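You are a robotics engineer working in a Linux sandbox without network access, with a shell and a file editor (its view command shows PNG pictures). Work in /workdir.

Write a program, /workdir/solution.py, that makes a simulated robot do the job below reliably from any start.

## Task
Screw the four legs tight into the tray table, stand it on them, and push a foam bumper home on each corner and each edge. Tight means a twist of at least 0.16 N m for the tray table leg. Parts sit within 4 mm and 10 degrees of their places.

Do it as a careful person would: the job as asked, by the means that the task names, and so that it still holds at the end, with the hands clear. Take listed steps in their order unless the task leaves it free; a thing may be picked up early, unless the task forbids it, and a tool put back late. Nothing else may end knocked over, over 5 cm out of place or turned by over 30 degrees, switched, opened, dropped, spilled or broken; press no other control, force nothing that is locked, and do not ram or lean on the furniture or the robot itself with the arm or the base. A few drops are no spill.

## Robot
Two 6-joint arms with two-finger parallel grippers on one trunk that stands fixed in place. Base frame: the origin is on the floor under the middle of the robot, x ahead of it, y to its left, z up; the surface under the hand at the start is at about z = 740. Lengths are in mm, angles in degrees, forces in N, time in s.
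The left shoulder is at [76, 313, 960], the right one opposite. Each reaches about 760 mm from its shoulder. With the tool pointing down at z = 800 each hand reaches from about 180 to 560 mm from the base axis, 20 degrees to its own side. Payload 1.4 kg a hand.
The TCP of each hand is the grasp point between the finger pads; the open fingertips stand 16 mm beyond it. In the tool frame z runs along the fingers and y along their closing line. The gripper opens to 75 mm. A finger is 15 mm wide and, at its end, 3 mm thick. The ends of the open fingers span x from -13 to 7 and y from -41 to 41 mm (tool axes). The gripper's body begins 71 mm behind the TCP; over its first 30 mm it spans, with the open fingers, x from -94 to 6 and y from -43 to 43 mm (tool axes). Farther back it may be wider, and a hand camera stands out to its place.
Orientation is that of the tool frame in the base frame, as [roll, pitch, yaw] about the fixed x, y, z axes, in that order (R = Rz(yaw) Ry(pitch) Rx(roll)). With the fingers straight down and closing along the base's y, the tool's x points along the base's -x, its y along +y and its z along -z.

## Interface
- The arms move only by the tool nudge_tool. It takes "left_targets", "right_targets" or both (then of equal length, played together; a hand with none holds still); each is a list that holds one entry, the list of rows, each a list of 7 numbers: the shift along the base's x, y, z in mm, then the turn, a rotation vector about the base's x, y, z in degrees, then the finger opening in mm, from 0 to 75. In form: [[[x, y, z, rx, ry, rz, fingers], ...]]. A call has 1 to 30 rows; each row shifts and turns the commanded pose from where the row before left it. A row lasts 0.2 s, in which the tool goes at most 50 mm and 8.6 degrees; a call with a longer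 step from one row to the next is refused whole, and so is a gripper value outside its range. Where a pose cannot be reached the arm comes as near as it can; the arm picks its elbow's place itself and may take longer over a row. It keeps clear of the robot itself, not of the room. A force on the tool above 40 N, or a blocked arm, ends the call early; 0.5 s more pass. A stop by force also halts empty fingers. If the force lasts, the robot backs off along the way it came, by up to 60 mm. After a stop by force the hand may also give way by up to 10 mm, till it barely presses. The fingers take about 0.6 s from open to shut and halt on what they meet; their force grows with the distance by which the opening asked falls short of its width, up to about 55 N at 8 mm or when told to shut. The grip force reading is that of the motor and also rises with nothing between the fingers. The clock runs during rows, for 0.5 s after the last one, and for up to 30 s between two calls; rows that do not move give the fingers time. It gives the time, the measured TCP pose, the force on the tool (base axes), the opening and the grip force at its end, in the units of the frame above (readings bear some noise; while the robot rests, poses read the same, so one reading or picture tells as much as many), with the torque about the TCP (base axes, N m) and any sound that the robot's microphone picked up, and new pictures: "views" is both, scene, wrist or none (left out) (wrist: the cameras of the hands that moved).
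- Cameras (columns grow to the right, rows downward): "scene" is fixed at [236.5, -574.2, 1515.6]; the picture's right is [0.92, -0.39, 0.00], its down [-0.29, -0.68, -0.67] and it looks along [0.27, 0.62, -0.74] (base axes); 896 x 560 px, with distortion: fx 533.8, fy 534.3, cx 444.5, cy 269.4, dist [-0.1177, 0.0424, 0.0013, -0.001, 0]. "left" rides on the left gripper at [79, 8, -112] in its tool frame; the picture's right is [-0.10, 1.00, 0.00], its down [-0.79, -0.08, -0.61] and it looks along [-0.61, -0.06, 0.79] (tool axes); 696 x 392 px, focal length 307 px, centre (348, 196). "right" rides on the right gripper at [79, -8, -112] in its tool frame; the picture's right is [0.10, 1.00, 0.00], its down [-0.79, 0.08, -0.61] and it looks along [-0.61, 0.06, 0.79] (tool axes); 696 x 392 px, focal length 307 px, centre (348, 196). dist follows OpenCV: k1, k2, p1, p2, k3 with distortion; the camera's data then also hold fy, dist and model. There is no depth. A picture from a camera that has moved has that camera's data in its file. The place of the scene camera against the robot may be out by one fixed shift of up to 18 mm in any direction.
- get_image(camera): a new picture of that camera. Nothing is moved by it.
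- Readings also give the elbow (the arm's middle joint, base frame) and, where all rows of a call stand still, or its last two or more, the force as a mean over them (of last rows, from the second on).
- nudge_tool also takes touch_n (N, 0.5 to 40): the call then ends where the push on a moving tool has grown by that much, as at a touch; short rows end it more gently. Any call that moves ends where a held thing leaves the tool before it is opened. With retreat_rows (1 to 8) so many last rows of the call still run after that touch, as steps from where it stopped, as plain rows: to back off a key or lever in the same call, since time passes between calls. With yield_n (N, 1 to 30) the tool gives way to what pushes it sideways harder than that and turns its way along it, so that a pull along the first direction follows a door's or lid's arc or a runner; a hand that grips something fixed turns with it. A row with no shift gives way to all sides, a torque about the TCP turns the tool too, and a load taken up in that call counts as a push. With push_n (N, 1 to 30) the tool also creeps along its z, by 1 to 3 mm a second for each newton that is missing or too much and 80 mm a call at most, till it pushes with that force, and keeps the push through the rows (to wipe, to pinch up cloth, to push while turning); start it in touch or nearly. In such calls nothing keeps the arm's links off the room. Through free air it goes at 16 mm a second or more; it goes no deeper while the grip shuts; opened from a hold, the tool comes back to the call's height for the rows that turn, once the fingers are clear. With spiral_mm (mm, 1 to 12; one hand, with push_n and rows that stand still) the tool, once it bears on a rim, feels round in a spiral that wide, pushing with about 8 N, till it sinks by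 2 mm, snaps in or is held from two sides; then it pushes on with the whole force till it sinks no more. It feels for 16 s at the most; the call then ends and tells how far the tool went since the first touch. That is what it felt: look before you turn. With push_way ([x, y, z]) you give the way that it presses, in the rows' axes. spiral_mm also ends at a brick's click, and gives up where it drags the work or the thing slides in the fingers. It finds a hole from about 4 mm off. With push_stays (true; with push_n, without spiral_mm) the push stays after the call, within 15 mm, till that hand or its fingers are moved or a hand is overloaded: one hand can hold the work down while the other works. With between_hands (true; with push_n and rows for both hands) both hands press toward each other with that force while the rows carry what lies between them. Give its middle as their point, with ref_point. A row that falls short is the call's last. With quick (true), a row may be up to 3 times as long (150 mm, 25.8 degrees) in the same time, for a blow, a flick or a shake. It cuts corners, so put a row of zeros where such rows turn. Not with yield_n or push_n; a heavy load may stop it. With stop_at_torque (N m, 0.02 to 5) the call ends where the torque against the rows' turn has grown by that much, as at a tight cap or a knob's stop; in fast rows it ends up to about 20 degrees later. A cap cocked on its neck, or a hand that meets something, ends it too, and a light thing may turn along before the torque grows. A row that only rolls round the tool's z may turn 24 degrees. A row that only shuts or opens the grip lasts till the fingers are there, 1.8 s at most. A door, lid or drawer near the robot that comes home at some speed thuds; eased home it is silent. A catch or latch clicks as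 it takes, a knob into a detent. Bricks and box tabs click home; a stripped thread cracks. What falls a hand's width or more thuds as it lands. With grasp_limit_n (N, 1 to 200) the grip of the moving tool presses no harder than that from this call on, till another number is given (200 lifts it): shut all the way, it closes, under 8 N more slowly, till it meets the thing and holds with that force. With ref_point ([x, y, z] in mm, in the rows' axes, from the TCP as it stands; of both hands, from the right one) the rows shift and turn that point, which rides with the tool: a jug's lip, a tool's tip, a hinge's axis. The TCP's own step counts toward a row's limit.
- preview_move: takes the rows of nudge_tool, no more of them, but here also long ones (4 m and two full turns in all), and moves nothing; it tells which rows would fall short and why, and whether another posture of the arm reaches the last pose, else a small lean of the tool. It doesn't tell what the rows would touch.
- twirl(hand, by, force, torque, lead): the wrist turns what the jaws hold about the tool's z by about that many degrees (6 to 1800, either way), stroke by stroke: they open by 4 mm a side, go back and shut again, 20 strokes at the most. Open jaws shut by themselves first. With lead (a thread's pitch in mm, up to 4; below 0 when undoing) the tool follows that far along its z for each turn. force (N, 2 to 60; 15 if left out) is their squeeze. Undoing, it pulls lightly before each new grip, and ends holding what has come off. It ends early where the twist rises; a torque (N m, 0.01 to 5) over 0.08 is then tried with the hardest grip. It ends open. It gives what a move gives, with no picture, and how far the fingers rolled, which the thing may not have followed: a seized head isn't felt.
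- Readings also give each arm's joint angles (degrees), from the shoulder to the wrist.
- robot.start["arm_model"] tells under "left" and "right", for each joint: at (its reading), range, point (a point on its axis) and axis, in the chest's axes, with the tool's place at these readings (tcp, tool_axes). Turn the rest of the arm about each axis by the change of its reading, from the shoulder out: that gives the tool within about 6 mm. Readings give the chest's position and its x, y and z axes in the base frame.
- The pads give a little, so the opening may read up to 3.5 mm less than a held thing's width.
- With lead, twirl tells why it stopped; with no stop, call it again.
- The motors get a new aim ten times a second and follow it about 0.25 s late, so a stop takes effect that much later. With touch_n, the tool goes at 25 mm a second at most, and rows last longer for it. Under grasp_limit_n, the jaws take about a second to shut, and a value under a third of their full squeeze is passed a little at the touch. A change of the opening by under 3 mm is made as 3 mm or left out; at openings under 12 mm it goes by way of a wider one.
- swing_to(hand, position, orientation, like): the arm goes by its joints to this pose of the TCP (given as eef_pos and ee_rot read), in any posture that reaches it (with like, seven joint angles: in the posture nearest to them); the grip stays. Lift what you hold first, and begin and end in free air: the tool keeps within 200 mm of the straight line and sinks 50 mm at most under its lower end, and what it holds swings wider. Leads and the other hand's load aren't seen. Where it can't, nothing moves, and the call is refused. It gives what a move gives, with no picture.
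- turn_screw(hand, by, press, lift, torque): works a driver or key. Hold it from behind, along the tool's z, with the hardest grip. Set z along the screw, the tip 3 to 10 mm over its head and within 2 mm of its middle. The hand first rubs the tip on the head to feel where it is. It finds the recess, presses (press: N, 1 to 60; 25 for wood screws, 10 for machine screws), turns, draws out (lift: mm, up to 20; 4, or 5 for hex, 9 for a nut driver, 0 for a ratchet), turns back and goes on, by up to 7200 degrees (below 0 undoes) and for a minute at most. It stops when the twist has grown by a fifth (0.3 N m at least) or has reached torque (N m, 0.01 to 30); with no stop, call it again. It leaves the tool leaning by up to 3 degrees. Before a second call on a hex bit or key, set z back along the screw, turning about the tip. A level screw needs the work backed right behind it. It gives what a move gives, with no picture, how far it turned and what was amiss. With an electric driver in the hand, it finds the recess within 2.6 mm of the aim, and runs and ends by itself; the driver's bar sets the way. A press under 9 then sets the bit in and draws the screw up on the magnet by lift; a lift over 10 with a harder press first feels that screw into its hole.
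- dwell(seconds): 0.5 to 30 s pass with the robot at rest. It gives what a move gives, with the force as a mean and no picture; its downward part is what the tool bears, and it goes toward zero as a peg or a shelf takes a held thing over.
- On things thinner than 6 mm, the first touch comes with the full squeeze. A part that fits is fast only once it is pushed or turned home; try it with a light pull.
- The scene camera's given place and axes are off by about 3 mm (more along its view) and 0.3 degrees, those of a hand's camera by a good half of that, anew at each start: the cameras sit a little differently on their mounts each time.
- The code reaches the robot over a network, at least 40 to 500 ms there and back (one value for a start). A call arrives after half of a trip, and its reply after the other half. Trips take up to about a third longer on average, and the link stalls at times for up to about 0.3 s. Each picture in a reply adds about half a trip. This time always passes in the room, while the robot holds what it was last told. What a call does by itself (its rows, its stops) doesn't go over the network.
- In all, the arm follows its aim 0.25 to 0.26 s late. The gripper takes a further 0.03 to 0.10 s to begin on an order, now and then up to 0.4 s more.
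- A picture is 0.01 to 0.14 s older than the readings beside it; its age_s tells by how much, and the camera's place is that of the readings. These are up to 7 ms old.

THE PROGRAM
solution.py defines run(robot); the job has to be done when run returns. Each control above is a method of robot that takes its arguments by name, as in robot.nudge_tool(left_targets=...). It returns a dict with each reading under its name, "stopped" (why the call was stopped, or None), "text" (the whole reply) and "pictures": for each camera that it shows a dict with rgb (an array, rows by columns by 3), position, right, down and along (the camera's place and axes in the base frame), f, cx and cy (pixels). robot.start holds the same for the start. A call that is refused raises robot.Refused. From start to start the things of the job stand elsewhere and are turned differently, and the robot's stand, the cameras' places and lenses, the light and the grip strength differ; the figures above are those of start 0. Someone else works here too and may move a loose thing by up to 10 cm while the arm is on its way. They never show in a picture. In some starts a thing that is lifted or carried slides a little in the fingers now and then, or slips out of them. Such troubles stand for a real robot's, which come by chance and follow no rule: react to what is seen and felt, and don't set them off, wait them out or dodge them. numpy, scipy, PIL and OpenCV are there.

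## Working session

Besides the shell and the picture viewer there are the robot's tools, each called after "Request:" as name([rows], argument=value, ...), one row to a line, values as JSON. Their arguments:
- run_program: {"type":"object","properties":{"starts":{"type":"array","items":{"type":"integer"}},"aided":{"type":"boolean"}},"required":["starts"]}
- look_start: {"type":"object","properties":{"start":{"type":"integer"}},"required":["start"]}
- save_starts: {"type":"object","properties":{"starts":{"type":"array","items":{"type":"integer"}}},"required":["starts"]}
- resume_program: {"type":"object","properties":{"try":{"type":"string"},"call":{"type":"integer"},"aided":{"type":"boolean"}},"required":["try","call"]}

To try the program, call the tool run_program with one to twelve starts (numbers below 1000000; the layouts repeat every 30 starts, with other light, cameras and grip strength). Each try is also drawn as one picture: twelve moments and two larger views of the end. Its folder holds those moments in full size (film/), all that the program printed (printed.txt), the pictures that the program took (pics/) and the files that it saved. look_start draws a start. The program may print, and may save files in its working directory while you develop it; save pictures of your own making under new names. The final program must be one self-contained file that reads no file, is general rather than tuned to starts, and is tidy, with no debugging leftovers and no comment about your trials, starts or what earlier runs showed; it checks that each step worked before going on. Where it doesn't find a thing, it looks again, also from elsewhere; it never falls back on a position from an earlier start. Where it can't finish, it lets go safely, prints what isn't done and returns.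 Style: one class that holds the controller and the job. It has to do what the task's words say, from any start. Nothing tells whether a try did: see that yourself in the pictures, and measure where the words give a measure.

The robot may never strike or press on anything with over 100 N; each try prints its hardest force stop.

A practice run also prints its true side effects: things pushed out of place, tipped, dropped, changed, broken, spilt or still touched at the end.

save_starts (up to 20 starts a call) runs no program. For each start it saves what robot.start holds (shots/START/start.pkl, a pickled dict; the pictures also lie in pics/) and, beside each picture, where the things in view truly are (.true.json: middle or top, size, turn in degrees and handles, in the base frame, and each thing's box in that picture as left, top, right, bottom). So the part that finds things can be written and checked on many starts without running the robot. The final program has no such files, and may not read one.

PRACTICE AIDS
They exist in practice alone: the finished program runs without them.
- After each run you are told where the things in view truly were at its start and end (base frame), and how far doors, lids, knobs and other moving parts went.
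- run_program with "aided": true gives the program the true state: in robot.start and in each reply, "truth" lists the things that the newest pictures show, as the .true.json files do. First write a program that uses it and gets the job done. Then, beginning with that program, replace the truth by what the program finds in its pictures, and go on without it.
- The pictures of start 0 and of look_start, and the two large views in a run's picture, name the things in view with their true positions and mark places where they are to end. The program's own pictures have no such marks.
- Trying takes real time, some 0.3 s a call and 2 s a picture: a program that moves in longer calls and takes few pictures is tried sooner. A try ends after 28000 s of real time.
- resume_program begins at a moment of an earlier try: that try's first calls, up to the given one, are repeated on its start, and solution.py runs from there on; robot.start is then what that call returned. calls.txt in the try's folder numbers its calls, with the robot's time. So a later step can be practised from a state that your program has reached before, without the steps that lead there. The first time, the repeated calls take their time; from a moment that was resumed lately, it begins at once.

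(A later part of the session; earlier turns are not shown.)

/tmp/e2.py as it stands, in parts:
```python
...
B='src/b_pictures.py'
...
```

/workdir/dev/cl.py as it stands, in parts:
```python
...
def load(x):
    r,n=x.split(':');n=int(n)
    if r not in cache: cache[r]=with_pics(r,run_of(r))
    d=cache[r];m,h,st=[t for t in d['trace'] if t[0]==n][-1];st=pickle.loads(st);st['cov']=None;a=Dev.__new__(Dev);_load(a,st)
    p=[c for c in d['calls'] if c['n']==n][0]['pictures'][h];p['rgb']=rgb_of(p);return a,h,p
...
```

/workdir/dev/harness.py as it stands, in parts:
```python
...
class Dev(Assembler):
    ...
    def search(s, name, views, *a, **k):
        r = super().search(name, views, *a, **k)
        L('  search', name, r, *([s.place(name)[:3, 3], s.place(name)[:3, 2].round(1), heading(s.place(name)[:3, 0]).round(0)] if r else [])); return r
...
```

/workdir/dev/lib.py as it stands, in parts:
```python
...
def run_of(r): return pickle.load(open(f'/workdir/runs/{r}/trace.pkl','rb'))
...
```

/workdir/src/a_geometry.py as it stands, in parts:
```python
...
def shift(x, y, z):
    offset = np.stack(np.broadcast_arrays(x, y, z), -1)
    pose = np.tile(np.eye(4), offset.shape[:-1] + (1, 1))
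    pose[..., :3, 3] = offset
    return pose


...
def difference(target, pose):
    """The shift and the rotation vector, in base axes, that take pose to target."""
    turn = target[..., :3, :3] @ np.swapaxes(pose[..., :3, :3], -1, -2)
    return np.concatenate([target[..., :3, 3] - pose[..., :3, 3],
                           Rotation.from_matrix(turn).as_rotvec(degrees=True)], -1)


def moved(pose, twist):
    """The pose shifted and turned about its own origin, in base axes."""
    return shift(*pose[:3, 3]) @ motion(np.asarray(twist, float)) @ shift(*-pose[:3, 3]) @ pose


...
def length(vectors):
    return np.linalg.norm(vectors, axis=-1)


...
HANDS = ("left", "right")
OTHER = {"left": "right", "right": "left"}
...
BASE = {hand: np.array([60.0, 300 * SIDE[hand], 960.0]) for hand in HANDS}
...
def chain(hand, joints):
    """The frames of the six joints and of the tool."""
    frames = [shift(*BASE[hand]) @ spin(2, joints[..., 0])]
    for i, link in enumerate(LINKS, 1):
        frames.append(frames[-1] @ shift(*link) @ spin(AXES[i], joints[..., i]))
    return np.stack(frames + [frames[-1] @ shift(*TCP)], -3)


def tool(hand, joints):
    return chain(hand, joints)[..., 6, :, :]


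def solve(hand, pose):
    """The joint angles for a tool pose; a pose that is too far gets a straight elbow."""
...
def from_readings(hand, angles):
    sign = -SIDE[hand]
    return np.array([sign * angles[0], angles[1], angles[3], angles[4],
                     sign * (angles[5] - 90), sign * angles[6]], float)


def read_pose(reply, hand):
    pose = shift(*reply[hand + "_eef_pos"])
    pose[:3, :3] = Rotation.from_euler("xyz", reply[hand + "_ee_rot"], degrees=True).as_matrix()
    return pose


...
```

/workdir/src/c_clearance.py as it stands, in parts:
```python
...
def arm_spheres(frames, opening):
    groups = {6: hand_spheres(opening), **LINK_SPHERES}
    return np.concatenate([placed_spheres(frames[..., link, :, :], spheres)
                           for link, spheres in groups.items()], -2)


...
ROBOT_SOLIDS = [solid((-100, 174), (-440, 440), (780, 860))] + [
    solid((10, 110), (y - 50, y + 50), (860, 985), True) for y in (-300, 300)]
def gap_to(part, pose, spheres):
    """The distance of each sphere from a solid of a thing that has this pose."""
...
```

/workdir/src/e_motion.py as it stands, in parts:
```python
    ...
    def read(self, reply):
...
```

```bash
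cd /workdir; cat > dev/blk2.py <<'E'
exec(open('/workdir/dev/lib.py').read())
import re
np.set_printoptions(precision=1,suppress=True,linewidth=220)
out=[]
for r in sys.argv[1:]:
    d=run_of(r);cmd={}
    for c in d['calls']:
        name,k=c['call'];st=c.get('stopped') or ''
        if name=='swing_to':
            P=shift(*k['position']);P[:3,:3]=Rotation.from_euler('xyz',k['orientation'],degrees=True).as_matrix();cmd[k['hand']]=P;continue
        if name!='nudge_tool': 
            if 'hand' in k: cmd.pop(k['hand'],None)
            continue
        m=re.search(r'row (\d+)',st);bad='out of reach' in c['text']
        for h in HANDS:
            if h+'_targets' in k and h in cmd:
                rows=np.array(k[h+'_targets'][0]);rows=rows[:int(m.group(1))] if m else rows
                for row in rows: cmd[h]=moved(cmd[h],row[:6])
                if bad: cmd.pop(h);continue
                e=difference(cmd[h],read_pose(c,h));q=solve(h,cmd[h])-from_readings(h,c[h+'_joint angles'])
                out.append((('blocked' in st and h+' hand' in st),length(e[:3]),length(e[3:]),np.abs(q).max(),r[-7:],c['n'],h,q.round(1),len(rows),len(k[h+'_targets'][0]),c[h+'_ft_force']))
                if st: cmd.pop(h)
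print('blocked')
for o in out:
    if o[0]: print(*[round(x,1) for x in o[1:4]],*o[4:])
print('not blocked, largest')
for o in sorted([o for o in out if not o[0]],key=lambda o:-o[1])[:25]: print(*[round(x,1) for x in o[1:4]],*o[4:])
E
python3 dev/blk2.py 053_start0 053_start1 053_start2 053_start3 053_start4 053_start5 053_start7 053_start9
```

```text
blocked
146.4 27.7 15.2 _start0 387 right [ 0.1  7.   4.6 15.2  0.7 -2.6] 15 15 [-1.8, -2.0, 4.2]
149.4 27.7 15.2 _start0 403 right [ 0.5  7.3  4.6 15.2 -1.6  2.8] 16 16 [-0.9, -1.7, 5.2]
143.2 27.2 15.6 _start1 273 right [ 0.   6.2  4.9 15.6 -3.7  2.9] 15 15 [-0.8, -0.6, 4.2]
115.1 23.0 14.0 _start1 301 right [-0.4  3.6  4.6 14.   2.   1.6] 28 28 [-0.2, -1.9, 3.7]
112.3 22.0 14.0 _start1 364 left [ 0.   3.4  4.5 14.  -2.1  2.4] 28 28 [-0.7, 1.6, 3.7]
131.6 25.3 14.2 _start1 412 left [-0.3  5.6  4.9 14.2  5.5 -2.6] 15 15 [-3.0, 1.4, 3.3]
128.7 25.4 14.6 _start1 437 left [-0.4  5.7  4.4 14.6  4.1 -2.8] 1 1 [-1.1, 0.9, 3.0]
96.2 19.8 13.1 _start1 446 left [-0.2  3.2  2.8 13.1  3.7 -3. ] 28 28 [0.4, 0.3, 1.7]
139.9 26.9 14.7 _start2 366 left [-0.3  6.5  4.9 14.7 -1.5 -2.4] 15 15 [-1.4, 0.7, 3.9]
148.2 1.7 100.0 _start2 485 left [ -0.5 -43.3 100.  -56.1  -0.6  -1.9] 5 5 [0.9, 0.3, -0.1]
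144.8 27.1 14.6 _start3 398 left [-0.1  7.1  5.  14.6 -1.3  2.4] 15 15 [-0.4, 0.6, 3.9]
149.8 27.6 15.3 _start3 415 left [ 0.1  7.1  4.9 15.3  4.4 -2.8] 15 15 [-0.7, 0.5, 3.0]
145.7 27.2 15.4 _start3 542 left [-0.   6.6  4.7 15.4  4.8 -3. ] 15 15 [-0.7, 0.7, 3.3]
152.0 26.1 13.3 _start3 687 left [-0.5  8.   4.7 13.3 -4.8  2.4] 15 15 [0.5, 0.8, 4.5]
151.5 27.1 14.4 _start4 413 right [ 0.4  7.5  4.5 14.4  3.5 -3.3] 16 16 [-0.5, -0.9, 4.2]
141.8 26.7 14.2 _start4 429 right [ 0.1  6.9  4.7 14.2  0.5 -2.8] 15 15 [-0.7, -0.4, 3.9]
137.6 26.9 14.8 _start7 330 left [-0.5  6.5  4.7 14.8 -1.9 -2.6] 15 15 [-1.3, 1.8, 3.7]
115.4 22.4 14.0 _start7 359 left [-0.4  3.5  4.7 14.   1.9 -1.7] 28 28 [-0.3, 2.4, 4.0]
141.1 27.2 15.9 _start9 385 left [-0.1  6.5  4.7 15.9  3.2 -2.3] 15 15 [-1.4, 1.0, 3.4]
not blocked, largest
136.7 25.0 13.5 _start3 438 left [ 0.1  7.   4.4 13.5  4.  -2.6] 1 1 [-1.7, 1.7, 19.2]
136.7 25.0 13.5 _start3 432 left [ 0.1  7.   4.3 13.5  3.9 -2.6] 15 15 [-0.7, 1.4, 18.9]
136.7 25.0 13.5 _start3 433 left [ 0.1  7.   4.3 13.5  3.9 -2.6] 1 1 [-1.2, 0.4, 19.2]
136.7 25.0 13.5 _start3 436 left [ 0.1  7.   4.4 13.5  3.9 -2.6] 1 1 [-1.3, 1.5, 19.1]
133.6 26.5 15.2 _start9 406 left [ 0.3  5.6  4.5 15.2  1.1  3.2] 1 1 [-2.4, 1.2, 18.7]
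133.5 26.5 15.2 _start9 402 left [ 0.3  5.6  4.5 15.2  1.1  3.2] 16 16 [-1.8, 1.7, 19.4]
133.5 26.5 15.2 _start9 403 left [ 0.3  5.6  4.5 15.2  1.1  3.2] 1 1 [-1.3, 1.8, 18.8]
133.5 26.4 15.1 _start9 408 left [ 0.3  5.6  4.5 15.1  1.1  3.2] 1 1 [-2.0, 1.8, 19.3]
130.8 24.3 13.1 _start0 423 right [ 0.   6.5  4.6 13.1 -3.   2.2] 1 1 [-2.1, -3.4, 19.5]
130.6 24.2 12.9 _start0 425 right [ 0.   6.4  4.7 12.9 -3.1  2.2] 1 1 [-1.7, -3.8, 19.3]
130.6 24.3 13.2 _start0 419 right [ 0.   6.5  4.5 13.2 -3.   2.2] 15 15 [-1.9, -3.1, 19.2]
130.6 24.3 13.1 _start0 420 right [ 0.   6.5  4.5 13.1 -3.   2.2] 1 1 [-2.5, -2.9, 20.0]
130.1 23.7 12.4 _start0 617 right [-0.1  6.1  4.9 12.4 -6.6  3.1] 1 1 [-0.9, -0.4, 18.0]
129.8 23.7 12.5 _start0 614 right [-0.1  6.2  4.8 12.5 -6.4  3.1] 1 1 [-2.1, -2.7, 18.8]
129.7 23.7 12.5 _start0 611 right [-0.1  6.3  4.7 12.5 -6.2  3.1] 1 1 [-2.6, -1.3, 18.9]
129.7 23.7 12.5 _start0 610 right [-0.1  6.3  4.7 12.5 -6.1  3.1] 14 14 [-2.4, -2.6, 19.0]
129.5 25.3 13.2 _start5 278 right [-0.   6.3  4.6 13.2 -2.7 -2.4] 1 1 [-2.4, -1.8, 19.1]
129.3 25.3 13.2 _start5 280 right [-0.1  6.3  4.6 13.2 -2.8 -2.4] 1 1 [-1.1, -1.7, 19.9]
129.3 25.3 13.3 _start5 275 right [-0.   6.3  4.6 13.3 -2.7 -2.4] 1 1 [-1.6, -2.3, 19.0]
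129.3 25.3 13.3 _start5 274 right [-0.   6.3  4.6 13.3 -2.7 -2.4] 15 15 [-0.4, -1.1, 19.0]
128.7 22.5 10.6 _start0 751 right [ 0.   8.   3.8 10.6  0.5 -0.9] 14 14 [0.8, 0.6, 18.9]
124.1 23.7 13.0 _start9 469 left [ 0.2  5.9  4.6 13.   5.7 -2.6] 1 1 [-1.3, 0.3, 18.9]
124.1 23.7 12.9 _start9 462 left [ 0.2  5.9  4.6 12.9  5.6 -2.7] 15 15 [-2.2, 0.7, 19.1]
123.9 23.6 12.9 _start9 463 left [ 0.2  5.9  4.5 12.9  5.6 -2.7] 1 1 [-1.7, 1.7, 19.7]
123.9 23.6 12.9 _start9 466 left [ 0.2  5.9  4.5 12.9  5.7 -2.7] 1 1 [-1.5, 0.4, 19.1]
```

```bash
cd /workdir; cat > dev/v.sh <<'E'
#!/bin/bash
# v.sh RUN from to
awk -v a=$2 -v b=$3 '{n=substr($1,2)+0; if ($1 ~ /^\[/ && n>=a && n<=b) print}' /workdir/runs/$1/log.txt | grep -v -E "${X:- look |cand|MARK pick_up|FAILED|  grip }" | sed -e 's/; the commanded pose is now the measured one//; s/ (hand on something outside)//; s/array//; s/  */ /g' | cut -c1-${W:-190}
E
chmod +x dev/v.sh; dev/v.sh 053_start1 420 520 | head -60
```

```text
[420 1302] fitting 1 [479. 38.1] long bumper 1 right 3.5 at [1.1 4. 6.7] [ 0.5 0. -0.9] q [ 33. 58. 41. 60. -23. -40.] hold [356. 19. 902.]
[420 1302] MARK fit_bumper 
[430 1335] off [ -2.6 -36.7 34.2 -11.1 -0.5 -0.4] ('true', ([ -2.2, -37. , 34. ]), 0, 81, [362.0, 35.0], -88.0) 22.4
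[433 1342] off [ 1.1 -33.3 8.4 -11.7 0.3 0.1] ('true', ([ 2. , -33.2, 7. ]), 0, 84, [362.0, 35.0], -88.0) 29.1
[433 1342] MARK entry
[436 1358] entered right p [509. 37. 888.4] q [ 32.2 69.7 16.7 74.8 -24. -40.4] lag [-2.2 0.3 -0.7 10.8 2.1 0.6] F [1.6, 6.4, -1.6] [-0.02, -0.42, -0.06] w 29.1
[437 1360] STOPPED stopped in row 1 (left hand): the arm was blocked
[439 1362] off [ -2.6 -32. 0.6 -3.6 0.3 -13. ] ('true', ([ -2.9, -31.9, 0. ]), -13, 92, [362.0, 35.0], -88.0) 29.1
[439 1362] miss [ 1.1 -4.8 -0.9]
[441 1367] MARK push_home long bumper 1
[441 1367] pushing long bumper 1 1 right 3.2 at [-37.7 -24.9 -5.9] [ 0.4 -0.2 -0.9] slant 0.05 q [ 26. 51. 58. 48. -18. 26.] hold [356. 19. 904.]
[443 1372] rim [1.3, 0.2, 0.6] [ -2.5 -23.2 -4.6 -3.2 1. -8.4] ('true', ([ -0.1, -20.1, -1. ]), -8, 92, [362.0, 34.0], -88.0)
[445 1378] settle right 1.55 calls 1
[446 1385] STOPPED stopped in row 28 (left hand): the arm was blocked
[446 1385] SOUND heard: snap
[448 1387] pushed [-14.4 -0.3 -1. -18. -0.4 -1.2] right p [505.1 -1.3 878.7] q [ 27. 50.1 58.5 47.8 -15.5 25.9] lag [-0. 0. -0.1 0. -0. -0. ] F [0.2, -0.6, 0.1] [-0.01, 0.02, 0.01] w 0.0
[451 1393] fitting 0 [245.8 35.4] None
[451 1393] plan long bumper 2 right 7.3 slant 172 at [-5.8 4. -5.7] to [345. -3.4 908.5] [ 0. -0. -1.]
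[456 1405] MARK set_down right
[461 1423] fitting 0 [246.4 32.8] long bumper 2 left 2.8 at [-5.8 4. 6.3] [ 0.1 0. -1. ] q [-61. 14. 109. 51. -2. 10.] hold [308. -53. 904.]
[461 1423] MARK fit_bumper 
[471 1451] off [ 1.5 -38.1 42. -6.8 0.7 0.4] ('true', ([ -3.3, -40. , 39. ]), 0, 82, [361.0, 34.0], -88.0) 22.4
[474 1458] off [ 2.4 -33.3 11. -9.9 -0.4 0.5] ('true', ([ -4.1, -34.9, 6. ]), 0, 80, [361.0, 34.0], -88.0) 29.1
[474 1458] MARK entry
[476 1469] entered left p [212.8 44.1 889.1] q [-59.6 13.5 109.2 52.4 1.9 12.5] lag [ -0.7 1.5 -2.9 -11.7 -0.3 -0.6] F [-5.9, 10.0, 3.3] [-0.08, -0.12, -0.17] w 29.1
[477 1470] off [ -2.6 -36.8 4.5 -1.4 -0.4 13.8] ('true', ([ -7.3, -37.7, -0. ]), 13, 88, [361.0, 34.0], -88.0) 29.1
[477 1470] miss [-7. -8.3 4.5]
[478 1474] entered left p [217.5 40. 890.5] q [-59.2 14.5 108.1 53.1 0.7 11.9] lag [ 1.9 1.9 -1.6 -4.5 -7.2 -3.3] F [-7.7, 1.8, 3.6] [-0.06, -0.04, -0.72] w 29.1
[479 1475] off [ -1.8 -34.8 4.1 -1. 0.2 14.1] ('true', ([ -5.2, -35.8, -0. ]), 14, 88, [361.0, 34.0], -88.0) 29.1
[479 1475] miss [-6.4 -5.7 3.1]
[481 1480] MARK push_home long bumper 2
[481 1480] pushing long bumper 2 0 left 1.8 at [ 37.7 -20.1 -6.4] [ 0. 0.3 -1. ] slant 0.0 q [-75. 15. 115. 47. -17. 102.] hold [313. -56. 906.]
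[483 1486] rim [1.2, 1.2, 1.4] [ 4.4 -33.2 0.8 0.6 0. 14.5] ('true', ([ -5.2, -35.8, -2. ]), 14, 93, [361.0, 34.0], -88.0)
[484 1489] settle left 0.3 calls 0
[485 1495] pushed [14.4 0.4 0. 18. 0.4 0. ] left p [225.4 -10. 880.3] q [-75.9 15. 114.8 47.1 -17.4 101.7] lag [ 0.4 1.2 0.5 1. 0.9 -0.6] F [-0.1, -0.2, 1.7] [-0.02, -0.03, 0.06] w 0.0
[487 1498] rim [0.3, 1.8] [ 2.1 -12.4 0.9 1.4 0.1 7.5] ('true', ([ -8.9, -13.7, 0. ]), 7, 91, [361.0, 34.0], -88.0)
[487 1498] MARK push_home long bumper 2
[487 1498] pushing long bumper 2 0 left 0.9 at [-124.8 -4. -5.6] [ 0.6 0.1 -0.8] slant 0.0 q [-27. -25. 151. 28. 25. 50.] hold [313. -56. 906.]
[490 1507] rim [1.8] [ -9.6 -13.4 0.9 0.6 -0.5 7.4] ('true', ([ -7.9, -13.8, 0. ]), 7, 91, [361.0, 35.0], -88.0)
[492 1511] STOPPED stopped in row 3 (left hand): the force on the tool passed its limit at 56 N (the readings are from after the stop)
[493 1512] settle left 10.19 calls 2
[494 1519] pushed [ 1.5 -9.2 0. 1.9 -11.6 0.1] left p [210.7 137.4 886.4] q [-38.5 -35.2 156.4 23.7 18. 32.2] lag [ 0.2 -0.3 0.9 1.6 -3.8 0.1] F [0.1, -1.7, 0.8] [-0.04, -0.02, -0.02] w 0.0
[496 1522] rim [0.0, 0.4, 0.1, 0.1, 0.0, 0.4, 0.3, 0.1, 0.3, 0.0] [ 5.3 -18.4 0.8 1.2 0.9 6.9] ('true', ([ 1.7, -8.3, 0. ]), 4, 91, [353.0, 23.0], -82.0)
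[499 1535] rim [1.1, 0.3, 0.3, 0.3, 0.2, 1.3, 0.3, 0.2, 1.2] [ 0. -10. 0. 0. -0. 5.1] ('true', ([ 1.7, -8.3, 0. ]), 4, 91, [353.0, 23.0], -82.0)
[499 1535] MISHAP the long bumper 2 has come off the rim ['next_step', 'next_bumper_step', 'push_home', 'find_on_rim']
[499 1535] MARK let_go 
[502 1544] MARK find long bumper 2
[505 1551] search long bumper 2 False
[507 1558] search long bumper 2 False
[509 1564] search long bumper 2 False
[511 1572] search long bumper 2 False
[513 1580] search long bumper 2 False
[515 1586] search long bumper 2 False
[517 1594] search long bumper 2 False
[519 1600] search long bumper 2 False
[519 1600] MISHAP the long bumper 2 was not found ['next_step', 'find']
[519 1600] MARK let_go 
```

```bash
cd /workdir; export X=" look |cand|MARK pick_up|FAILED|  grip |settle|MARK let_go|MARK entry|MARK fit_b|MARK push|search"; dev/v.sh 053_start2 440 520 | head -40; echo; dev/v.sh 053_start4 296 380 | head -50
```

```text
[446 1237] off [ -4.2 -34.6 38.1 -10.5 0.1 0.1] ('true', ([ -5.9, -35.3, 37. ]), 0, 81, [353.0, -31.0], -92.0) 22.4
[449 1242] off [ 1.6 -35.7 10.1 -11.7 0.1 0.3] ('true', ([ 0.1, -35.1, 9. ]), 0, 83, [353.0, -31.0], -92.0) 28.8
[451 1254] entered right p [499.4 -31.2 890.5] q [ 31.2 61.4 29.6 77.4 -9.6 -40.2] lag [-1.7 -0.1 -1.2 10.1 2.6 -0.2] F [-3.1, 3.5, -7.0] [0.1, -0.51, -0.08] w 29.0
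[452 1255] off [ -2.8 -35.4 -0.5 -2.2 0.3 -13.5] ('true', ([ -3.4, -34.2, 0. ]), -14, 92, [353.0, -32.0], -93.0) 29.0
[452 1255] miss [ 1.3 -7.4 -1.1]
[453 1258] entered right p [499.6 -28.1 891.1] q [ 31.7 63.5 25.8 79.3 -10.2 -39.5] lag [ 0.6 1.5 0.6 7.5 -5. 6.8] F [3.9, -1.8, 0.5] [-0.32, -0.62, 0.62] w 29.0
[454 1259] off [ -3.2 -35.6 -0.8 -2. 0.4 -13.8] ('true', ([ -3.4, -34.2, 0. ]), -15, 93, [353.0, -32.0], -93.0) 29.0
[454 1259] miss [ 1.2 -7. -1.2]
[456 1263] pushing long bumper 2 0 right 2.5 at [-37.7 -21.5 -5.8] [ 0.3 -0.1 -1. ] slant 0.0 q [23. 44. 66. 53. -9. 26.] hold [338. -27. 905.]
[458 1268] rim [1.4, 1.2, 1.2] [ -2.4 -33.8 0.2 0.4 0.9 -15. ] ('true', ([ -3.4, -35.2, -1. ]), -15, 92, [353.0, -33.0], -93.0)
[460 1277] pushed [-14.4 0.7 0. -18. 0.9 0. ] right p [490.3 -76.8 876.7] q [22.2 44.6 65.8 53.1 -8.4 27.4] lag [ 0.5 1. -0.7 -0.6 -0.1 -0.8] F [-3.2, -0.9, -0.2] [0.0, 0.02, -0.01] w 0.0
[462 1280] rim [1.6] [ 0.5 -12.1 0.3 -1.7 0.6 -7.3] ('true', ([ 0. , -13.1, 0. ]), -7, 91, [353.0, -32.0], -93.0)
[462 1280] pushing long bumper 2 0 left 3.2 at [126.3 -4. -5.3] [-0.5 0. -0.9] slant 0.0 q [-22. 40. 74. 55. 30. 67.] hold [ 398. -116. 903.]
[468 1296] rim [1.8] [ 3.5 -12.9 0. 0.1 -0.3 -7.3] ('true', ([ 0. , -13.1, 0. ]), -7, 91, [353.0, -32.0], -93.0)
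[470 1305] pushed [ -1.6 -9.2 0.1 -2. -11.5 0.1] left p [507.1 91.7 878.4] q [-19.7 48.3 59.2 63.9 31.1 76.6] lag [-0.1 1.4 0.5 0.8 -0.7 -0.3] F [-0.9, -0.1, 1.4] [-0.05, 0.0, -0.07] w 0.0
[472 1307] rim [1.9] [ -0.1 -11. 0. 0.5 0.2 -8. ] ('true', ([ -1. , -14.2, 0. ]), -8, 91, [353.0, -33.0], -93.0)
[472 1307] pushing long bumper 2 0 left 3.3 at [ 28.5 -28.7 -6.3] [-0.3 -0.3 -0.9] slant 0.0 q [-28. 48. 64. 44. 11. -52.] hold [410. -61. 903.]
[479 1326] rim [0.0, 0.0, 0.0] [ -0.1 -11. 0. -0. -0. -8. ] ('true', ([ -2. , -14.2, 0. ]), -8, 91, [353.0, -33.0], -93.0)
[482 1332] rim [1.9] [ -3. -11.6 0.3 -2.2 -0. -7.2] ('true', ([ -2. , -14.2, 0. ]), -8, 91, [353.0, -33.0], -93.0)
[485 1344] STOPPED stopped in row 5 (left hand): the arm was blocked
[487 1351] pushed [-14.4 0.7 0. -18. 0.8 0. ] left p [485.1 -8.3 866.6] q [-29.3 80. 0.8 87.8 10.6 -50.9] lag [ 1. -31.6 63. -44.8 -0. -1.9] F [-2.6, 1.0, -2.5] [-0.03, -0.01, -0.03] w 0.0
[489 1355] rim [1.8] [ 0.3 -0.5 0.7 -1.9 -0.7 0.9] ('true', ([ 0.9, -0. , 0. ]), 0, 90, [349.0, -32.0], -92.0)
[489 1355] pushing long bumper 2 0 left 2.8 at [ 0. -24.9 -5.4] [-0.3 -0.2 -0.9] slant 0.05 q [-34. 56. 45. 57. 8. -32.] hold [364. -72. 902.]
[495 1370] rim [0.0, 0.0, 0.0] [ 0.3 -0.5 0. 0. -0. 0.9] ('true', ([ 0.9, -0. , 0. ]), 0, 90, [349.0, -32.0], -92.0)
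[498 1376] rim [2.0] [ 1. 0.4 0.7 -3.9 -0.6 0.6] ('true', ([ 0.9, -0. , 0. ]), 0, 90, [349.0, -32.0], -92.0)
[501 1386] pushed [-14.4 0.2 -0.7 -18. 0.2 -0.9] left p [485. -33.6 885.6] q [-33.8 54.5 46.9 55.8 7.3 -32.8] lag [ 0.2 -1. -0.6 -1.2 -0.7 0.1] F [-1.7, 1.3, -1.1] [0.0, 0.07, -0.02] w 0.0
[503 1389] rim [0.0, 0.0, 0.0, 0.0, 0.0, 0.0, 0.0, 0.0, 0.1, 0.2] [ -0. -16. 0. 0. -0. 8.1] ('true', ([-0.6, 0.5, 0. ]), 0, 90, [305.0, -41.0], -84.0)
[507 1403] rim [0.0, 0.0, 0.0, 0.0, 0.0, 0.0, 0.0, 0.0, 0.0] [ -0. -16. 0. 0. -0. 8.1] ('true', ([-0.6, 0.5, 0. ]), 0, 90, [305.0, -41.0], -84.0)
[507 1403] MISHAP the long bumper 2 has come off the rim ['next_step', 'next_bumper_step', 'push_home', 'find_on_rim']
[509 1406] REFUSED swing_to it found no way there; nothing moved
[510 1407] MARK find long bumper 2

[297 920] off [-25. -25.5 9. -0.8 9.2 -1.1] ('true', ([-26.7, -25.5, 6. ]), -1, 85, [351.0, 138.0], -88.0) 29.1
[298 927] entered left p [494.1 19.6 888.9] q [-31.8 60.7 33.4 73.5 19.3 54.4] lag [ 1.4 1.3 0.3 5.5 -6.4 2.1] F [-0.9, -6.2, 2.0] [-0.17, -0.03, 0.26] w 29.1
[299 928] off [-14.6 -27.5 0.3 -0.5 1. -0.5] ('true', ([-16.3, -28.3, 0. ]), 1, 91, [351.0, 139.0], -88.0) 29.1
[299 928] miss [-12.2 1.4 -0.3]
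[300 930] entered left p [494.8 19.6 888.8] q [-31.5 59.5 35.6 72.3 19.1 54.6] lag [ 3.7 -1. 1.7 8.6 -7.6 2.8] F [4.0, -13.5, 1.8] [-0.09, -0.14, 0.52] w 29.1
[301 931] off [-14.6 -27.7 0.6 -1.1 1. -0.7] ('true', ([-15.3, -28.4, 0. ]), 1, 90, [351.0, 139.0], -88.0) 29.1
[301 931] miss [-12. 1.2 -0.4]
[305 943] off [-27.6 -29.6 18. -0.4 10.5 -0. ] ('true', ([-28.4, -30.9, 15. ]), 1, 84, [351.0, 139.0], -88.0) 29.1
[306 950] entered left p [498.7 18.6 897.3] q [-31.5 59.2 34.5 71.9 19.4 54.3] lag [ 1.4 1.9 0.7 6.2 -6.7 1.6] F [-4.4, -4.3, -3.5] [-0.09, -0.05, 0.28] w 29.1
[307 951] off [-16.7 -31.9 10.6 -2.3 3.7 -0.8] ('true', ([-17.5, -34.3, 9. ]), 1, 89, [351.0, 139.0], -88.0) 29.1
[307 951] miss [-13.9 -3. 7.7]
[311 962] off [-28.2 -31.2 18.3 -0.1 10.3 0.2] ('true', ([-29.5, -32.9, 15. ]), 1, 85, [351.0, 139.0], -88.0) 29.1
[312 969] entered left p [500.5 18.7 898.5] q [-31.7 61.1 30.4 74.4 18.2 54.3] lag [ 1.3 1.5 1.8 5.9 -6.7 1.6] F [-3.8, -4.0, -2.0] [-0.14, -0.06, 0.25] w 29.1
[313 970] off [-16.9 -33.2 10.6 -1.8 2.8 -0.4] ('true', ([-17.6, -35.3, 9. ]), 1, 89, [351.0, 140.0], -88.0) 29.1
[313 970] miss [-14.4 -4.2 8.4]
[314 973] MISHAP the corner bumper 1 didn't go onto the rim ['next_step', 'next_bumper_step', 'fit_bumper']
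[314 973] REFUSED swing_to it found no way there; nothing moved
[317 978] MARK set_down left
[318 983] STOPPED stopped in row 24 (left hand): the force on the tool passed its limit at 40 N (the readings are from after the stop)
[320 986] MARK find corner bumper 1
[324 995] pushing corner bumper 2 2 None
[324 995] fitting 2 [472. -6.6] corner bumper 1 left 5.6 at [39.8 4. 6.8] [-0.4 0. -0.9] q [-31. 56. 41. 69. 19. 56.] hold [320. 49. 903.]
[333 1024] STOPPED stopped in row 13 (right hand): the force on the tool passed its limit at 64 N (the readings are from after the stop)
[334 1025] MISHAP a move was stopped: stopped in row 13 (right hand): the force on the tool passed its limit at 64 N (the readings are from after the stop) ['next_bumper_step', 'fit_bumper',
[338 1031] MARK set_down left
[342 1045] pushing corner bumper 2 2 None
[342 1045] fitting 2 [471.9 -6.5] corner bumper 1 left 4.6 at [39.8 4. 6.8] [-0.4 0. -0.9] q [-31. 56. 41. 69. 19. 56.] hold [323. 33. 903.]
[351 1071] off [-35. -20.3 37.3 -1. 9.5 -0.6] ('true', ([-36.2, -20.9, 35. ]), -1, 85, [351.0, 137.0], -86.0) 20.3
[354 1078] off [-25.1 -26.1 7.6 0.1 8.3 -0.1] ('true', ([-26.3, -26.8, 6. ]), 0, 86, [351.0, 137.0], -86.0) 29.3
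[356 1086] entered left p [498.5 20.6 888.5] q [-31.2 64.2 26.6 77.3 19.9 54.8] lag [ 1.5 0.7 1.4 5.3 -6.8 1.9] F [-1.2, -5.3, 2.9] [-0.11, 0.08, 0.19] w 29.3
[357 1087] off [-16.4 -26.6 0.2 0.1 2.2 -0.9] ('true', ([-16.3, -27.5, 0. ]), 0, 90, [351.0, 137.0], -86.0) 29.3
[357 1087] miss [-13.5 2.1 -0.5]
[361 1098] off [-25. -25.5 2. 0.3 8.4 0. ] ('true', ([-25.3, -25.8, 0. ]), 0, 86, [351.0, 137.0], -86.0) 29.3
[363 1106] entered left p [500.1 20.9 888.1] q [-31. 66.2 22.7 79.4 19.9 54.7] lag [ 1.5 -0. 2.7 4.7 -6.8 1.8] F [1.8, -7.4, 2.5] [-0.1, 0.11, 0.25] w 29.3
[364 1107] off [-16.4 -27.9 -0.1 0.4 2. -0.8] ('true', ([-15.5, -29.5, -1. ]), 0, 91, [351.0, 137.0], -86.0) 29.3
[364 1107] miss [-13.6 0.8 -0.5]
[368 1117] off [-30.1 -32.6 11.5 1. 8.8 -1. ] ('true', ([-29.9, -34.5, 9. ]), 0, 86, [351.0, 137.0], -86.0) 29.1
[370 1126] entered left p [503.4 34.3 888.9] q [-30.4 64.5 25.7 78.7 17.2 54.4] lag [ 0.9 -0.2 3.5 3.2 -4.9 1.4] F [2.4, -4.4, 5.9] [-0.25, 0.13, 0.1] w 29.3
[371 1127] off [ -3.5 -33.5 0. 0.3 3.2 1.2] ('true', ([ -5.2, -31.7, 0. ]), 0, 91, [351.0, 138.0], -85.0) 29.3
[371 1127] miss [-2. -4.2 -0.8]
[373 1131] MARK find long bumper 2
[375 1134] SOUND heard: thud
[378 1140] pushing corner bumper 1 2 left 4.7 at [-9.2 -9.2 6.7] [-0.4 -0.4 -0.9] slant 0.32 q [-37. 45. 64. 40. 1. 4.] hold [303. 31. 904.]
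```

```bash
cd /workdir; cat > dev/lean.py <<'E'
exec(open('/workdir/dev/lib.py').read())
import re
np.set_printoptions(precision=0,suppress=True,linewidth=220)
for r in sys.argv[1:]:
    d=run_of(r)
    for c in d['calls']:
        ls=[l for l in c['text'].split('\n') if 'leant' in l or 'out of reach' in l]
        if ls:
            print(r[-7:],c['n'],from_readings('left',c['left_joint angles']),from_readings('right',c['right_joint angles']),ls[0][:150] if 'leant' in ls[0] else 'REACH '+ls[0][-110:])
E
python3 dev/lean.py 053_start0 053_start1 053_start2 053_start3 053_start4 053_start5 053_start7 053_start9 | awk '{k=$1 $3 $4 $5; if (k!=p) print; p=k}' | head -50; ls runs/053_start4/film; cat runs/053_start4/printed.txt | tail -30 | cut -c1-200
```

```text
_start0 353 [-35.  68.  18.  77.  20.  51.] [ 62.   7. 119.  25.  27.  19.] the left forearm leant on something, up to 8 N
_start0 458 [ 24. -37. 149.  70.  39.  79.] [ 44.  56.  45.  66. -32.  -2.] REACH hed as far as the arm can: row 5 (row 5: the arm would meet the robot's body; short by 5.0 mm and 1.0 degrees)
_start0 466 [ 24. -34. 151.  68.  39.  82.] [ 44.  55.  46.  65. -33.  -2.] REACH hed as far as the arm can: row 5 (row 5: the arm would meet the robot's body; short by 6.0 mm and 1.0 degrees)
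_start0 758 [ 18.   7. 117.  56.  14. -87.] [59. 56. 42. 49.  9. 34.] REACH ached as far as the arm can: row 3 (row 3: the arm would meet the other arm; short by 10.0 mm and 2.0 degrees)
_start1 129 [-67.  28.  90.  41. -21. -40.] [ 32.  39.  78.  64.  -3. -47.] REACH oached as far as the arm can: row 5 (row 5: the arm would meet the other arm; short by 9.0 mm and 2.0 degrees)
_start1 181 [-33.  37.  81.  63.  -3.  55.] [-36. -16. 100.  80.   0.  -0.] REACH as the arm can: row 1 (row 1: the arm can't take that pose from this posture; short by 0.0 mm and 3.0 degrees)
_start1 504 [ 35. -16. 100.  80.  -0.  -0.] [ 80.   2. 117.  46.  13.  86.] REACH d as far as the arm can: row 12 (row 12: the arm would meet the robot's body; short by 6.0 mm and 1.0 degrees)
_start1 634 [ 36. -28. 133.  70.  37.   7.] [ 20.  38.  60.  50.  -5. -78.] REACH hed as far as the arm can: row 6 (row 6: the arm would meet the robot's body; short by 5.0 mm and 1.0 degrees)
_start2 509 [-42.  40.  61.  44.   4. -93.] [ 38.  -8. 134.  11.   7.  29.] REACH ached as far as the arm can: row 4 (row 4: the arm would meet the other arm; short by 14.0 mm and 0.0 degrees)
_start2 518 [ 32. -17. 106.  76.  -2.  -3.] [ 78.  -8. 118.  40.   8.  74.] REACH  as far as the arm can: row 16 (row 16: the arm would meet the robot's body; short by 10.0 mm and 2.0 degrees)
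_start3 492 [-60.  13.  96.  38. -15.  66.] [ 29.  44.  53.  65. -15. -62.] REACH hed as far as the arm can: row 21 (row 21: the arm would meet the other arm; short by 13.0 mm and 3.0 degrees)
_start3 521 [-60.  14.  96.  37. -16.  67.] [ 31.  39.  73.  45. -11. -63.] REACH ched as far as the arm can: row 12 (row 12: the arm would meet the other arm; short by 3.0 mm and 1.0 degrees)
_start3 560 [-63.  14. 100.  19.  -9.  68.] [ 27.  43.  55.  69. -10. -65.] REACH ched as far as the arm can: row 21 (row 21: the arm would meet the other arm; short by 5.0 mm and 1.0 degrees)
_start3 590 [-63.  15. 101.  18. -10.  69.] [ 27.  42.  58.  68.  -0. -66.] REACH oached as far as the arm can: row 3 (row 3: the arm would meet the other arm; short by 3.0 mm and 1.0 degrees)
_start4 302 [-33.  66.  20.  80.  19.  52.] [ 54.  16. 106.  31.   0. -29.] REACH hed as far as the arm can: row 14 (row 14: the arm would meet the other arm; short by 10.0 mm and 2.0 degrees)
_start4 303 [-31.  54.  46.  62.  26.  52.] [ 54.  16. 106.  31.  -0. -29.] the left forearm leant on something, up to 7 N
_start4 308 [-33.  66.  19.  80.  19.  52.] [ 54.  16. 106.  31.   0. -29.] the left forearm leant on something, up to 4 N
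_start4 309 [-31.  56.  41.  65.  25.  52.] [ 54.  16. 106.  31.   0. -29.] the left forearm leant on something, up to 4 N
_start4 314 [-33.  67.  17.  81.  18.  52.] [ 54.  16. 106.  31.  -0. -29.] the left forearm leant on something, up to 7 N
_start4 315 [-33.  68.  16.  81.  18.  52.] [ 54.  16. 106.  31.  -0. -29.] REACH oached as far as the arm can: row 2 (row 2: the arm would meet the other arm; short by 8.0 mm and 0.0 degrees)
_start4 317 [-33.  67.  18.  83.  18.  53.] [ 54.  15. 106.  31.  -0. -29.] the left forearm leant on something, up to 6 N
_start4 359 [-31.  57.  42.  65.  25.  53.] [ 61.  10. 120.   7.  22.  -5.] the left forearm leant on something, up to 4 N
_start4 365 [-32.  70.  17.  81.  20.  53.] [ 61.  10. 120.   7.  22.  -5.] the left forearm leant on something, up to 5 N
_start4 366 [-31.  76.   2.  86.  25.  54.] [ 61.  10. 120.   7.  22.  -5.] the left forearm leant on something, up to 6 N
_start4 375 [-53.  48.  54.  56. -20.  11.] [ 62.  10. 121.   6.  22.  -5.] the left forearm leant on something, up to 12 N
_start4 377 [-59.  51.  51.  59.  -0.  31.] [ 61.  10. 121.   6.  23.  -5.] REACH ached as far as the arm can: row 6 (row 6: the arm would meet the other arm; short by 16.0 mm and 4.0 degrees)
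_start4 379 [-39.  64.  17.  69.   0.   6.] [ 59.  11. 120.   7.  24.  -6.] REACH s the arm can: row 6 (row 6: the arm can't take that pose from this posture; short by 12.0 mm and 2.0 degrees)
_start4 380 [-39.  64.  20.  69.   0.   6.] [ 58.  10. 121.   8.  25.  -6.] REACH ached as far as the arm can: row 4 (row 4: the arm would meet the other arm; short by 14.0 mm and 3.0 degrees)
_start4 383 [ 34. -21. 104.  85.  -1.   3.] [ 57.  14. 113.  12.  21.  23.] REACH hed as far as the arm can: row 9 (row 9: the arm would meet the robot's body; short by 7.0 mm and 1.0 degrees)
_start5 286 [ -3.  32.  83.  61.  -2. -46.] [ 63.  18. 112.  16.  25.  79.] REACH d as far as the arm can: row 15 (row 15: the arm would meet the robot's body; short by 4.0 mm and 1.0 degrees)
_start5 289 [ -3.  35.  79.  66.  -1. -45.] [ 63.  18. 112.  16.  25.  79.] REACH ed as far as the arm can: row 2 (row 2: the arm would meet the robot's body; short by 15.0 mm and 1.0 degrees)
_start5 296 [ 40.  10. 138.  33.  -1. -46.] [ 63.  18. 112.  16.  25.  79.] REACH ed as far as the arm can: row 1 (row 1: the arm would meet the robot's body; short by 39.0 mm and 7.0 degrees)
_start5 298 [-38. -14. 132.  72.  -5.  46.] [ 64.  17. 114.  14.  26.  79.] the left forearm leant on something, up to 31 N
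_start5 299 [-39. -15. 132.  78.  -6.  46.] [ 65.  17. 103.  47.  11.  46.] REACH ached as far as the arm can: row 7 (row 7: the arm would meet the other arm; short by 11.0 mm and 8.0 degrees)
_start5 300 [-38. -15. 132.  78.  -6.  46.] [ 65.  16. 101.  49.  11.  45.] REACH ached as far as the arm can: row 3 (row 3: the arm would meet the other arm; short by 13.0 mm and 0.0 degrees)
_start7 488 [-88.  32.  89.  60. -18.  76.] [ 18.  29.  97.  71. -28.  12.] REACH hed as far as the arm can: row 4 (row 4: the arm would meet the robot's body; short by 4.0 mm and 1.0 degrees)
00_0s.png
01_60s.png
02_96s.png
03_158s.png
04_219s.png
05_313s.png
06_441s.png
07_616s.png
08_809s.png
09_1000s.png
10_1169s.png
11_1297s.png
next_step: the corner bumper 1 didn't go onto the rim
next_step: a move was stopped: stopped in row 13 (right hand): the force on the tool passed its limit at 64 N (the readings are from after the stop); the commanded pose is now the measured one
next_step: a move was stopped: stopped in row 10 (right hand): the arm was blocked (hand on something outside); the commanded pose is now the measured one
next_step: the corner bumper 1 has come off the rim
next_step: a move was stopped: stopped in row 16 (right hand): the arm was blocked (hand on something outside); the commanded pose is now the measured one
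next_step: a move was stopped: stopped in row 15 (right hand): the arm was blocked (hand on something outside); the commanded pose is now the measured one
Not done: the corner bumper 1 isn't pushed home; the corner bumper 2 isn't pushed home; the corner bumper 3 isn't pushed home; the corner bumper 4 isn't pushed home; the long bumper 1 isn't pushed hom
calls 441 time 1296.6 cpu 93 wall 1792
```

View /workdir/runs/053_start4/film/10_1169s.png

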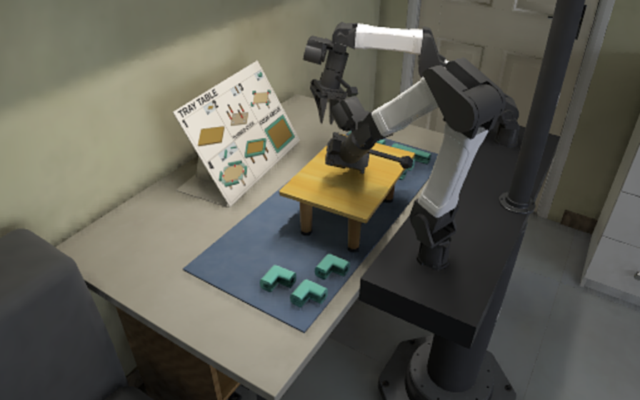

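```bash
cd /workdir; cat > dev/body.py <<'E'
exec(open('/workdir/dev/lib.py').read())
import re
np.set_printoptions(precision=0,suppress=True,linewidth=220)
EV=[];OK=[]
for f in sorted(glob.glob('/workdir/runs/0[2-9]*/trace.pkl')):
    r=f.split('/')[-2]
    try: d=run_of(r)
    except Exception: continue
    cmd={}
    for c in d['calls']:
        name,k=c['call'];st=c.get('stopped') or ''
        if name=='swing_to':
            P=shift(*k['position']);P[:3,:3]=Rotation.from_euler('xyz',k['orientation'],degrees=True).as_matrix();cmd[k['hand']]=P;continue
        if name!='nudge_tool':
            if 'hand' in k: cmd.pop(k['hand'],None)
            continue
        bad=[l for l in c['text'].split('\n') if 'out of reach' in l]
        m=re.search(r'row (\d+)',st or (bad[0] if bad else ''))
        tr={}
        for h in HANDS:
            if h in cmd:
                rows=np.array(k[h+'_targets'][0]) if h+'_targets' in k else np.zeros((0,7));rows=rows[:int(m.group(1))] if m else rows
                P=[cmd[h]]
                for row in rows: P.append(moved(P[-1],row[:6]))
                cmd[h]=P[-1];tr[h]=solve(h,np.array(P))
        meas={h:from_readings(h,c[h+'_joint angles']) for h in HANDS}
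        if bad:
            h=bad[0].split()[0] if bad[0].split()[0] in HANDS else ('left' if 'left' in bad[0][:20] else 'right')
            s=re.search(r'short by ([\d.]+) mm',bad[0])
            if h in tr: EV.append((r,c['n'],h,'body' if 'body' in bad[0] else 'arm' if 'other arm' in bad[0] else 'x',tr[h][-1],tr[OTHER[h]][-1] if OTHER[h] in tr else meas[OTHER[h]],meas[h],meas[OTHER[h]],float(s.group(1)),tr[h][-2] if len(tr[h])>1 else tr[h][-1]))
            for x in HANDS:
                if x+'_targets' in k: cmd.pop(x,None)
        elif st:
            for x in HANDS:
                if x+'_targets' in k: cmd.pop(x,None)
        elif len(tr)==2:
            n=max(len(t) for t in tr.values());OK.append(np.stack([np.concatenate([tr[h],tr[h][-1:].repeat(n-len(tr[h]),0)]) for h in HANDS],1)[::2])
OK=np.concatenate(OK);pickle.dump((EV,OK),open('/tmp/ev.pkl','wb'));print(len(EV),OK.shape)
for e in EV:
    if e[3]=='body':
        S=arm_spheres(chain(e[2],e[4]),30);i=np.argmin(length(S[:,:2])-S[:,3]);j=np.argmin(length(S[:,:2]-BASE[e[2]][:2])-S[:,3]+1000*(np.arange(len(S))>46));g=gap_to(ROBOT_SOLIDS[0],np.eye(4),S)
        print(e[0],e[1],e[2][0],'cmd',e[4],'lag',np.abs(e[4]-e[6]).max().round(),'short',e[8],'mast',i,S[i],'own',j,S[j,:3]-BASE[e[2]],'beam',np.argmin(g),g.min().round())
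E
python3 dev/body.py
```

```text
29 (31309, 2, 6)
053_start0 458 l cmd [ 24. -37. 151.  68.  40.  81.] lag 2.0 short 5.0 mast 49 [ -66.  245. 1172.   48.] own 40 [76.  2. 12.] beam 1 23.0
053_start0 466 l cmd [ 25. -34. 152.  67.  41.  83.] lag 2.0 short 6.0 mast 49 [ -54.  248. 1180.   48.] own 40 [75.  3.  3.] beam 18 14.0
053_start1 504 r cmd [ 80.   3. 119.  45.  14.  85.] lag 2.0 short 6.0 mast 46 [ -5.  12. 999.  30.] own 40 [ 36. 277.  21.] beam 1 23.0
053_start1 634 l cmd [ 37. -28. 135.  69.  38.   8.] lag 2.0 short 5.0 mast 49 [ -23.  237. 1193.   48.] own 46 [27.  7. 92.] beam 18 92.0
053_start2 518 r cmd [ 80.  -8. 132.  34.  -4.  84.] lag 14.0 short 10.0 mast 46 [ -30.  -35. 1029.   30.] own 43 [ 42. 261.  62.] beam 0 30.0
053_start5 286 r cmd [ 63.  26. 117.  28.  20.  77.] lag 12.0 short 4.0 mast 46 [113.  36. 876.  30.] own 40 [147. 282. -86.] beam 46 -14.0
053_start7 488 l cmd [-88.  33.  91.  59. -17.  77.] lag 1.0 short 4.0 mast 52 [  72.   -6. 1158.   40.] own 40 [  64. -356.   -7.] beam 0 -2.0
```

```bash
cd /workdir; cat > dev/body2.py <<'E'
exec(open('/workdir/dev/lib.py').read())
np.set_printoptions(precision=0,suppress=True,linewidth=220)
EV,OK=pickle.load(open('/tmp/ev.pkl','rb'))
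G={'fing':range(0,34),'body':range(34,44),'cam':range(44,47),'upper':range(47,50),'fore':range(50,55),'wrist':range(55,58)}
def pairs(A,B):
    D=length(A[...,:,None,:3]-B[...,None,:,:3])-A[...,:,None,3]-B[...,None,:,3]
    return {(a,b):D[...,list(G[a]),:][...,list(G[b])].min((-1,-2)) for a in G for b in G}
for e in EV:
    if e[3]=='arm':
        h=e[2];o=OTHER[h];out=[]
        for q1,q2 in((e[4],e[5]),(e[6],e[7])):
            p=pairs(arm_spheres(chain(h,q1),30),arm_spheres(chain(o,q2),10));out.append(' '.join(f'{a}-{b}:{v:.0f}' for (a,b),v in sorted(p.items(),key=lambda x:x[1])[:3]))
        print(e[0][2:],e[1],h[0],'short',e[8],'CMD',out[0],' MEAS',out[1])
near=length(tool('left',OK[:,0])[:,:3,3]-tool('right',OK[:,1])[:,:3,3])<420
O=OK[near];print(O.shape);best={}
for i in range(0,len(O),500):
    p=pairs(arm_spheres(chain('left',O[i:i+500,0]),20),arm_spheres(chain('right',O[i:i+500,1]),20))
    for (a,b),v in p.items(): best.setdefault(tuple(sorted((a,b))),[]).append(v)
for k,v in best.items():
    v=np.sort(np.concatenate(v));print(k,v[[0,3,10,30]])
E
python3 dev/body2.py
```

```text
9_start22 277 l short 4.0 CMD body-cam:20 body-body:21 fing-body:22  MEAS body-body:44 wrist-cam:46 body-cam:47
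4_start22 416 r short 8.0 CMD cam-body:-32 cam-wrist:-19 cam-cam:-16  MEAS cam-body:-34 cam-fing:-1 cam-cam:19
3_start0 758 r short 10.0 CMD wrist-cam:19 body-cam:49 fing-cam:67  MEAS body-cam:-4 fing-cam:11 wrist-cam:24
3_start1 129 l short 9.0 CMD wrist-upper:26 wrist-fore:40 fore-fore:62  MEAS wrist-upper:42 wrist-fore:55 fore-fore:62
3_start2 509 l short 14.0 CMD cam-wrist:18 cam-fore:43 cam-body:73  MEAS cam-wrist:-1 cam-body:10 body-fing:27
3_start3 492 l short 13.0 CMD wrist-fore:59 wrist-upper:63 body-upper:64  MEAS wrist-fore:62 body-upper:71 wrist-upper:77
3_start3 495 r short 17.0 CMD fore-wrist:57 upper-body:65 fore-body:70  MEAS fore-wrist:61 upper-body:71 upper-wrist:75
3_start3 560 l short 5.0 CMD body-upper:46 fing-upper:55 wrist-upper:60  MEAS body-upper:43 fing-upper:49 wrist-upper:64
3_start3 563 r short 24.0 CMD upper-body:34 upper-fing:46 upper-wrist:60  MEAS upper-body:40 upper-fing:52 upper-wrist:63
3_start4 302 l short 10.0 CMD upper-wrist:51 fore-wrist:60 fore-fore:80  MEAS fore-wrist:41 upper-body:44 upper-fing:49
3_start4 315 r short 8.0 CMD wrist-upper:65 wrist-fore:74 fore-fore:93  MEAS wrist-fore:39 body-upper:39 fing-upper:43
3_start4 377 l short 16.0 CMD fore-fore:-1 cam-body:7 cam-fing:31  MEAS cam-body:-6 fore-fore:-4 cam-fing:3
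3_start4 380 r short 14.0 CMD fing-cam:48 body-cam:53 wrist-upper:56  MEAS fing-cam:29 body-cam:40 body-upper:47
3_start8 173 r short 18.0 CMD body-body:34 wrist-wrist:34 fing-fing:39  MEAS fing-fing:45 body-body:45 fing-body:49
3_start8 187 r short 19.0 CMD wrist-wrist:31 body-body:32 fing-fing:35  MEAS fing-fing:44 body-body:45 fing-body:47
3_start8 200 r short 19.0 CMD wrist-wrist:31 body-body:32 fing-fing:35  MEAS fing-fing:44 body-body:46 fing-body:47
3_start8 213 r short 3.0 CMD fing-fing:45 body-body:45 wrist-wrist:48  MEAS fing-fing:44 body-body:45 fing-body:48
3_start8 226 r short 19.0 CMD wrist-wrist:32 body-body:32 fing-fing:35  MEAS fing-fing:43 body-body:46 fing-body:47
3_start8 240 r short 19.0 CMD wrist-wrist:31 body-body:33 fing-fing:36  MEAS fing-fing:43 body-body:45 fing-body:47
3_start8 253 r short 19.0 CMD wrist-wrist:32 body-body:33 fing-fing:36  MEAS fing-fing:43 body-body:45 fing-body:47
3_start8 267 r short 17.0 CMD wrist-wrist:33 body-body:33 fing-fing:36  MEAS fing-fing:45 body-body:47 fing-body:48
(11848, 2, 6)
('fing', 'fing') [21. 26. 35. 54.]
('body', 'fing') [15. 22. 29. 43.]
('cam', 'fing') [11. 24. 35. 42.]
('fing', 'upper') [48. 57. 74. 86.]
('fing', 'fore') [40. 50. 76. 93.]
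('fing', 'wrist') [39. 39. 56. 69.]
('body', 'body') [16. 36. 43. 48.]
('body', 'cam') [13. 17. 32. 44.]
('body', 'upper') [46. 54. 67. 77.]
('body', 'fore') [33. 40. 73. 86.]
('body', 'wrist') [36. 50. 55. 66.]
('cam', 'cam') [61. 73. 77. 91.]
('cam', 'upper') [ 52.  80.  85. 100.]
('cam', 'fore') [50. 51. 64. 77.]
('cam', 'wrist') [13. 15. 40. 54.]
('upper', 'upper') [249. 254. 266. 284.]
('fore', 'upper') [ 47.  57.  84. 103.]
('upper', 'wrist') [34. 42. 58. 70.]
('fore', 'fore') [47. 50. 64. 68.]
('fore', 'wrist') [48. 57. 59. 63.]
('wrist', 'wrist') [20. 67. 71. 76.]
```

```bash
cd /workdir; cat > dev/armov.py <<'E'
exec(open('/workdir/dev/lib.py').read())
ims=[]
for s in sys.argv[1:]:
    st=pickle.load(open(f'/workdir/shots/{s}/start.pkl','rb'));p=st['pictures']['scene']
    im=cv2.resize(np.clip((p['rgb'][...,::-1]/255.)**.6*255,0,255).astype(np.uint8),None,fx=2,fy=2,interpolation=cv2.INTER_CUBIC)
    R=np.array([p['right'],p['down'],p['along']]);K=np.array([[p['f'],0,p['cx']],[0,p.get('fy',p['f']),p['cy']],[0,0,1.]])
    for h in HANDS:
        S=arm_spheres(chain(h,from_readings(h,st[h+'_joint angles'])),75)[34:]
        C=(S[:,:3]-p['position'])@R.T;uv=cv2.projectPoints(C,np.zeros(3),np.zeros(3),K,np.array(p['dist'],float))[0][:,0]
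        for u,c,r in zip(uv,C,S[:,3]): cv2.circle(im,tuple((u*2).astype(int)),int(2*p['f']*r/c[2]),(0,255,0),1)
    ims.append(im[100:1120,200:1400])
cv2.imwrite('pics/o.png',np.hstack(ims))
E
ls shots | tr '\n' ' '; python3 dev/armov.py 0
```

```text
0 1 10 11 12 13 14 15 16 17 18 19 2 20 21 22 23 24 25 26 27 28 29 3 4 5 6 7 8 9 
```

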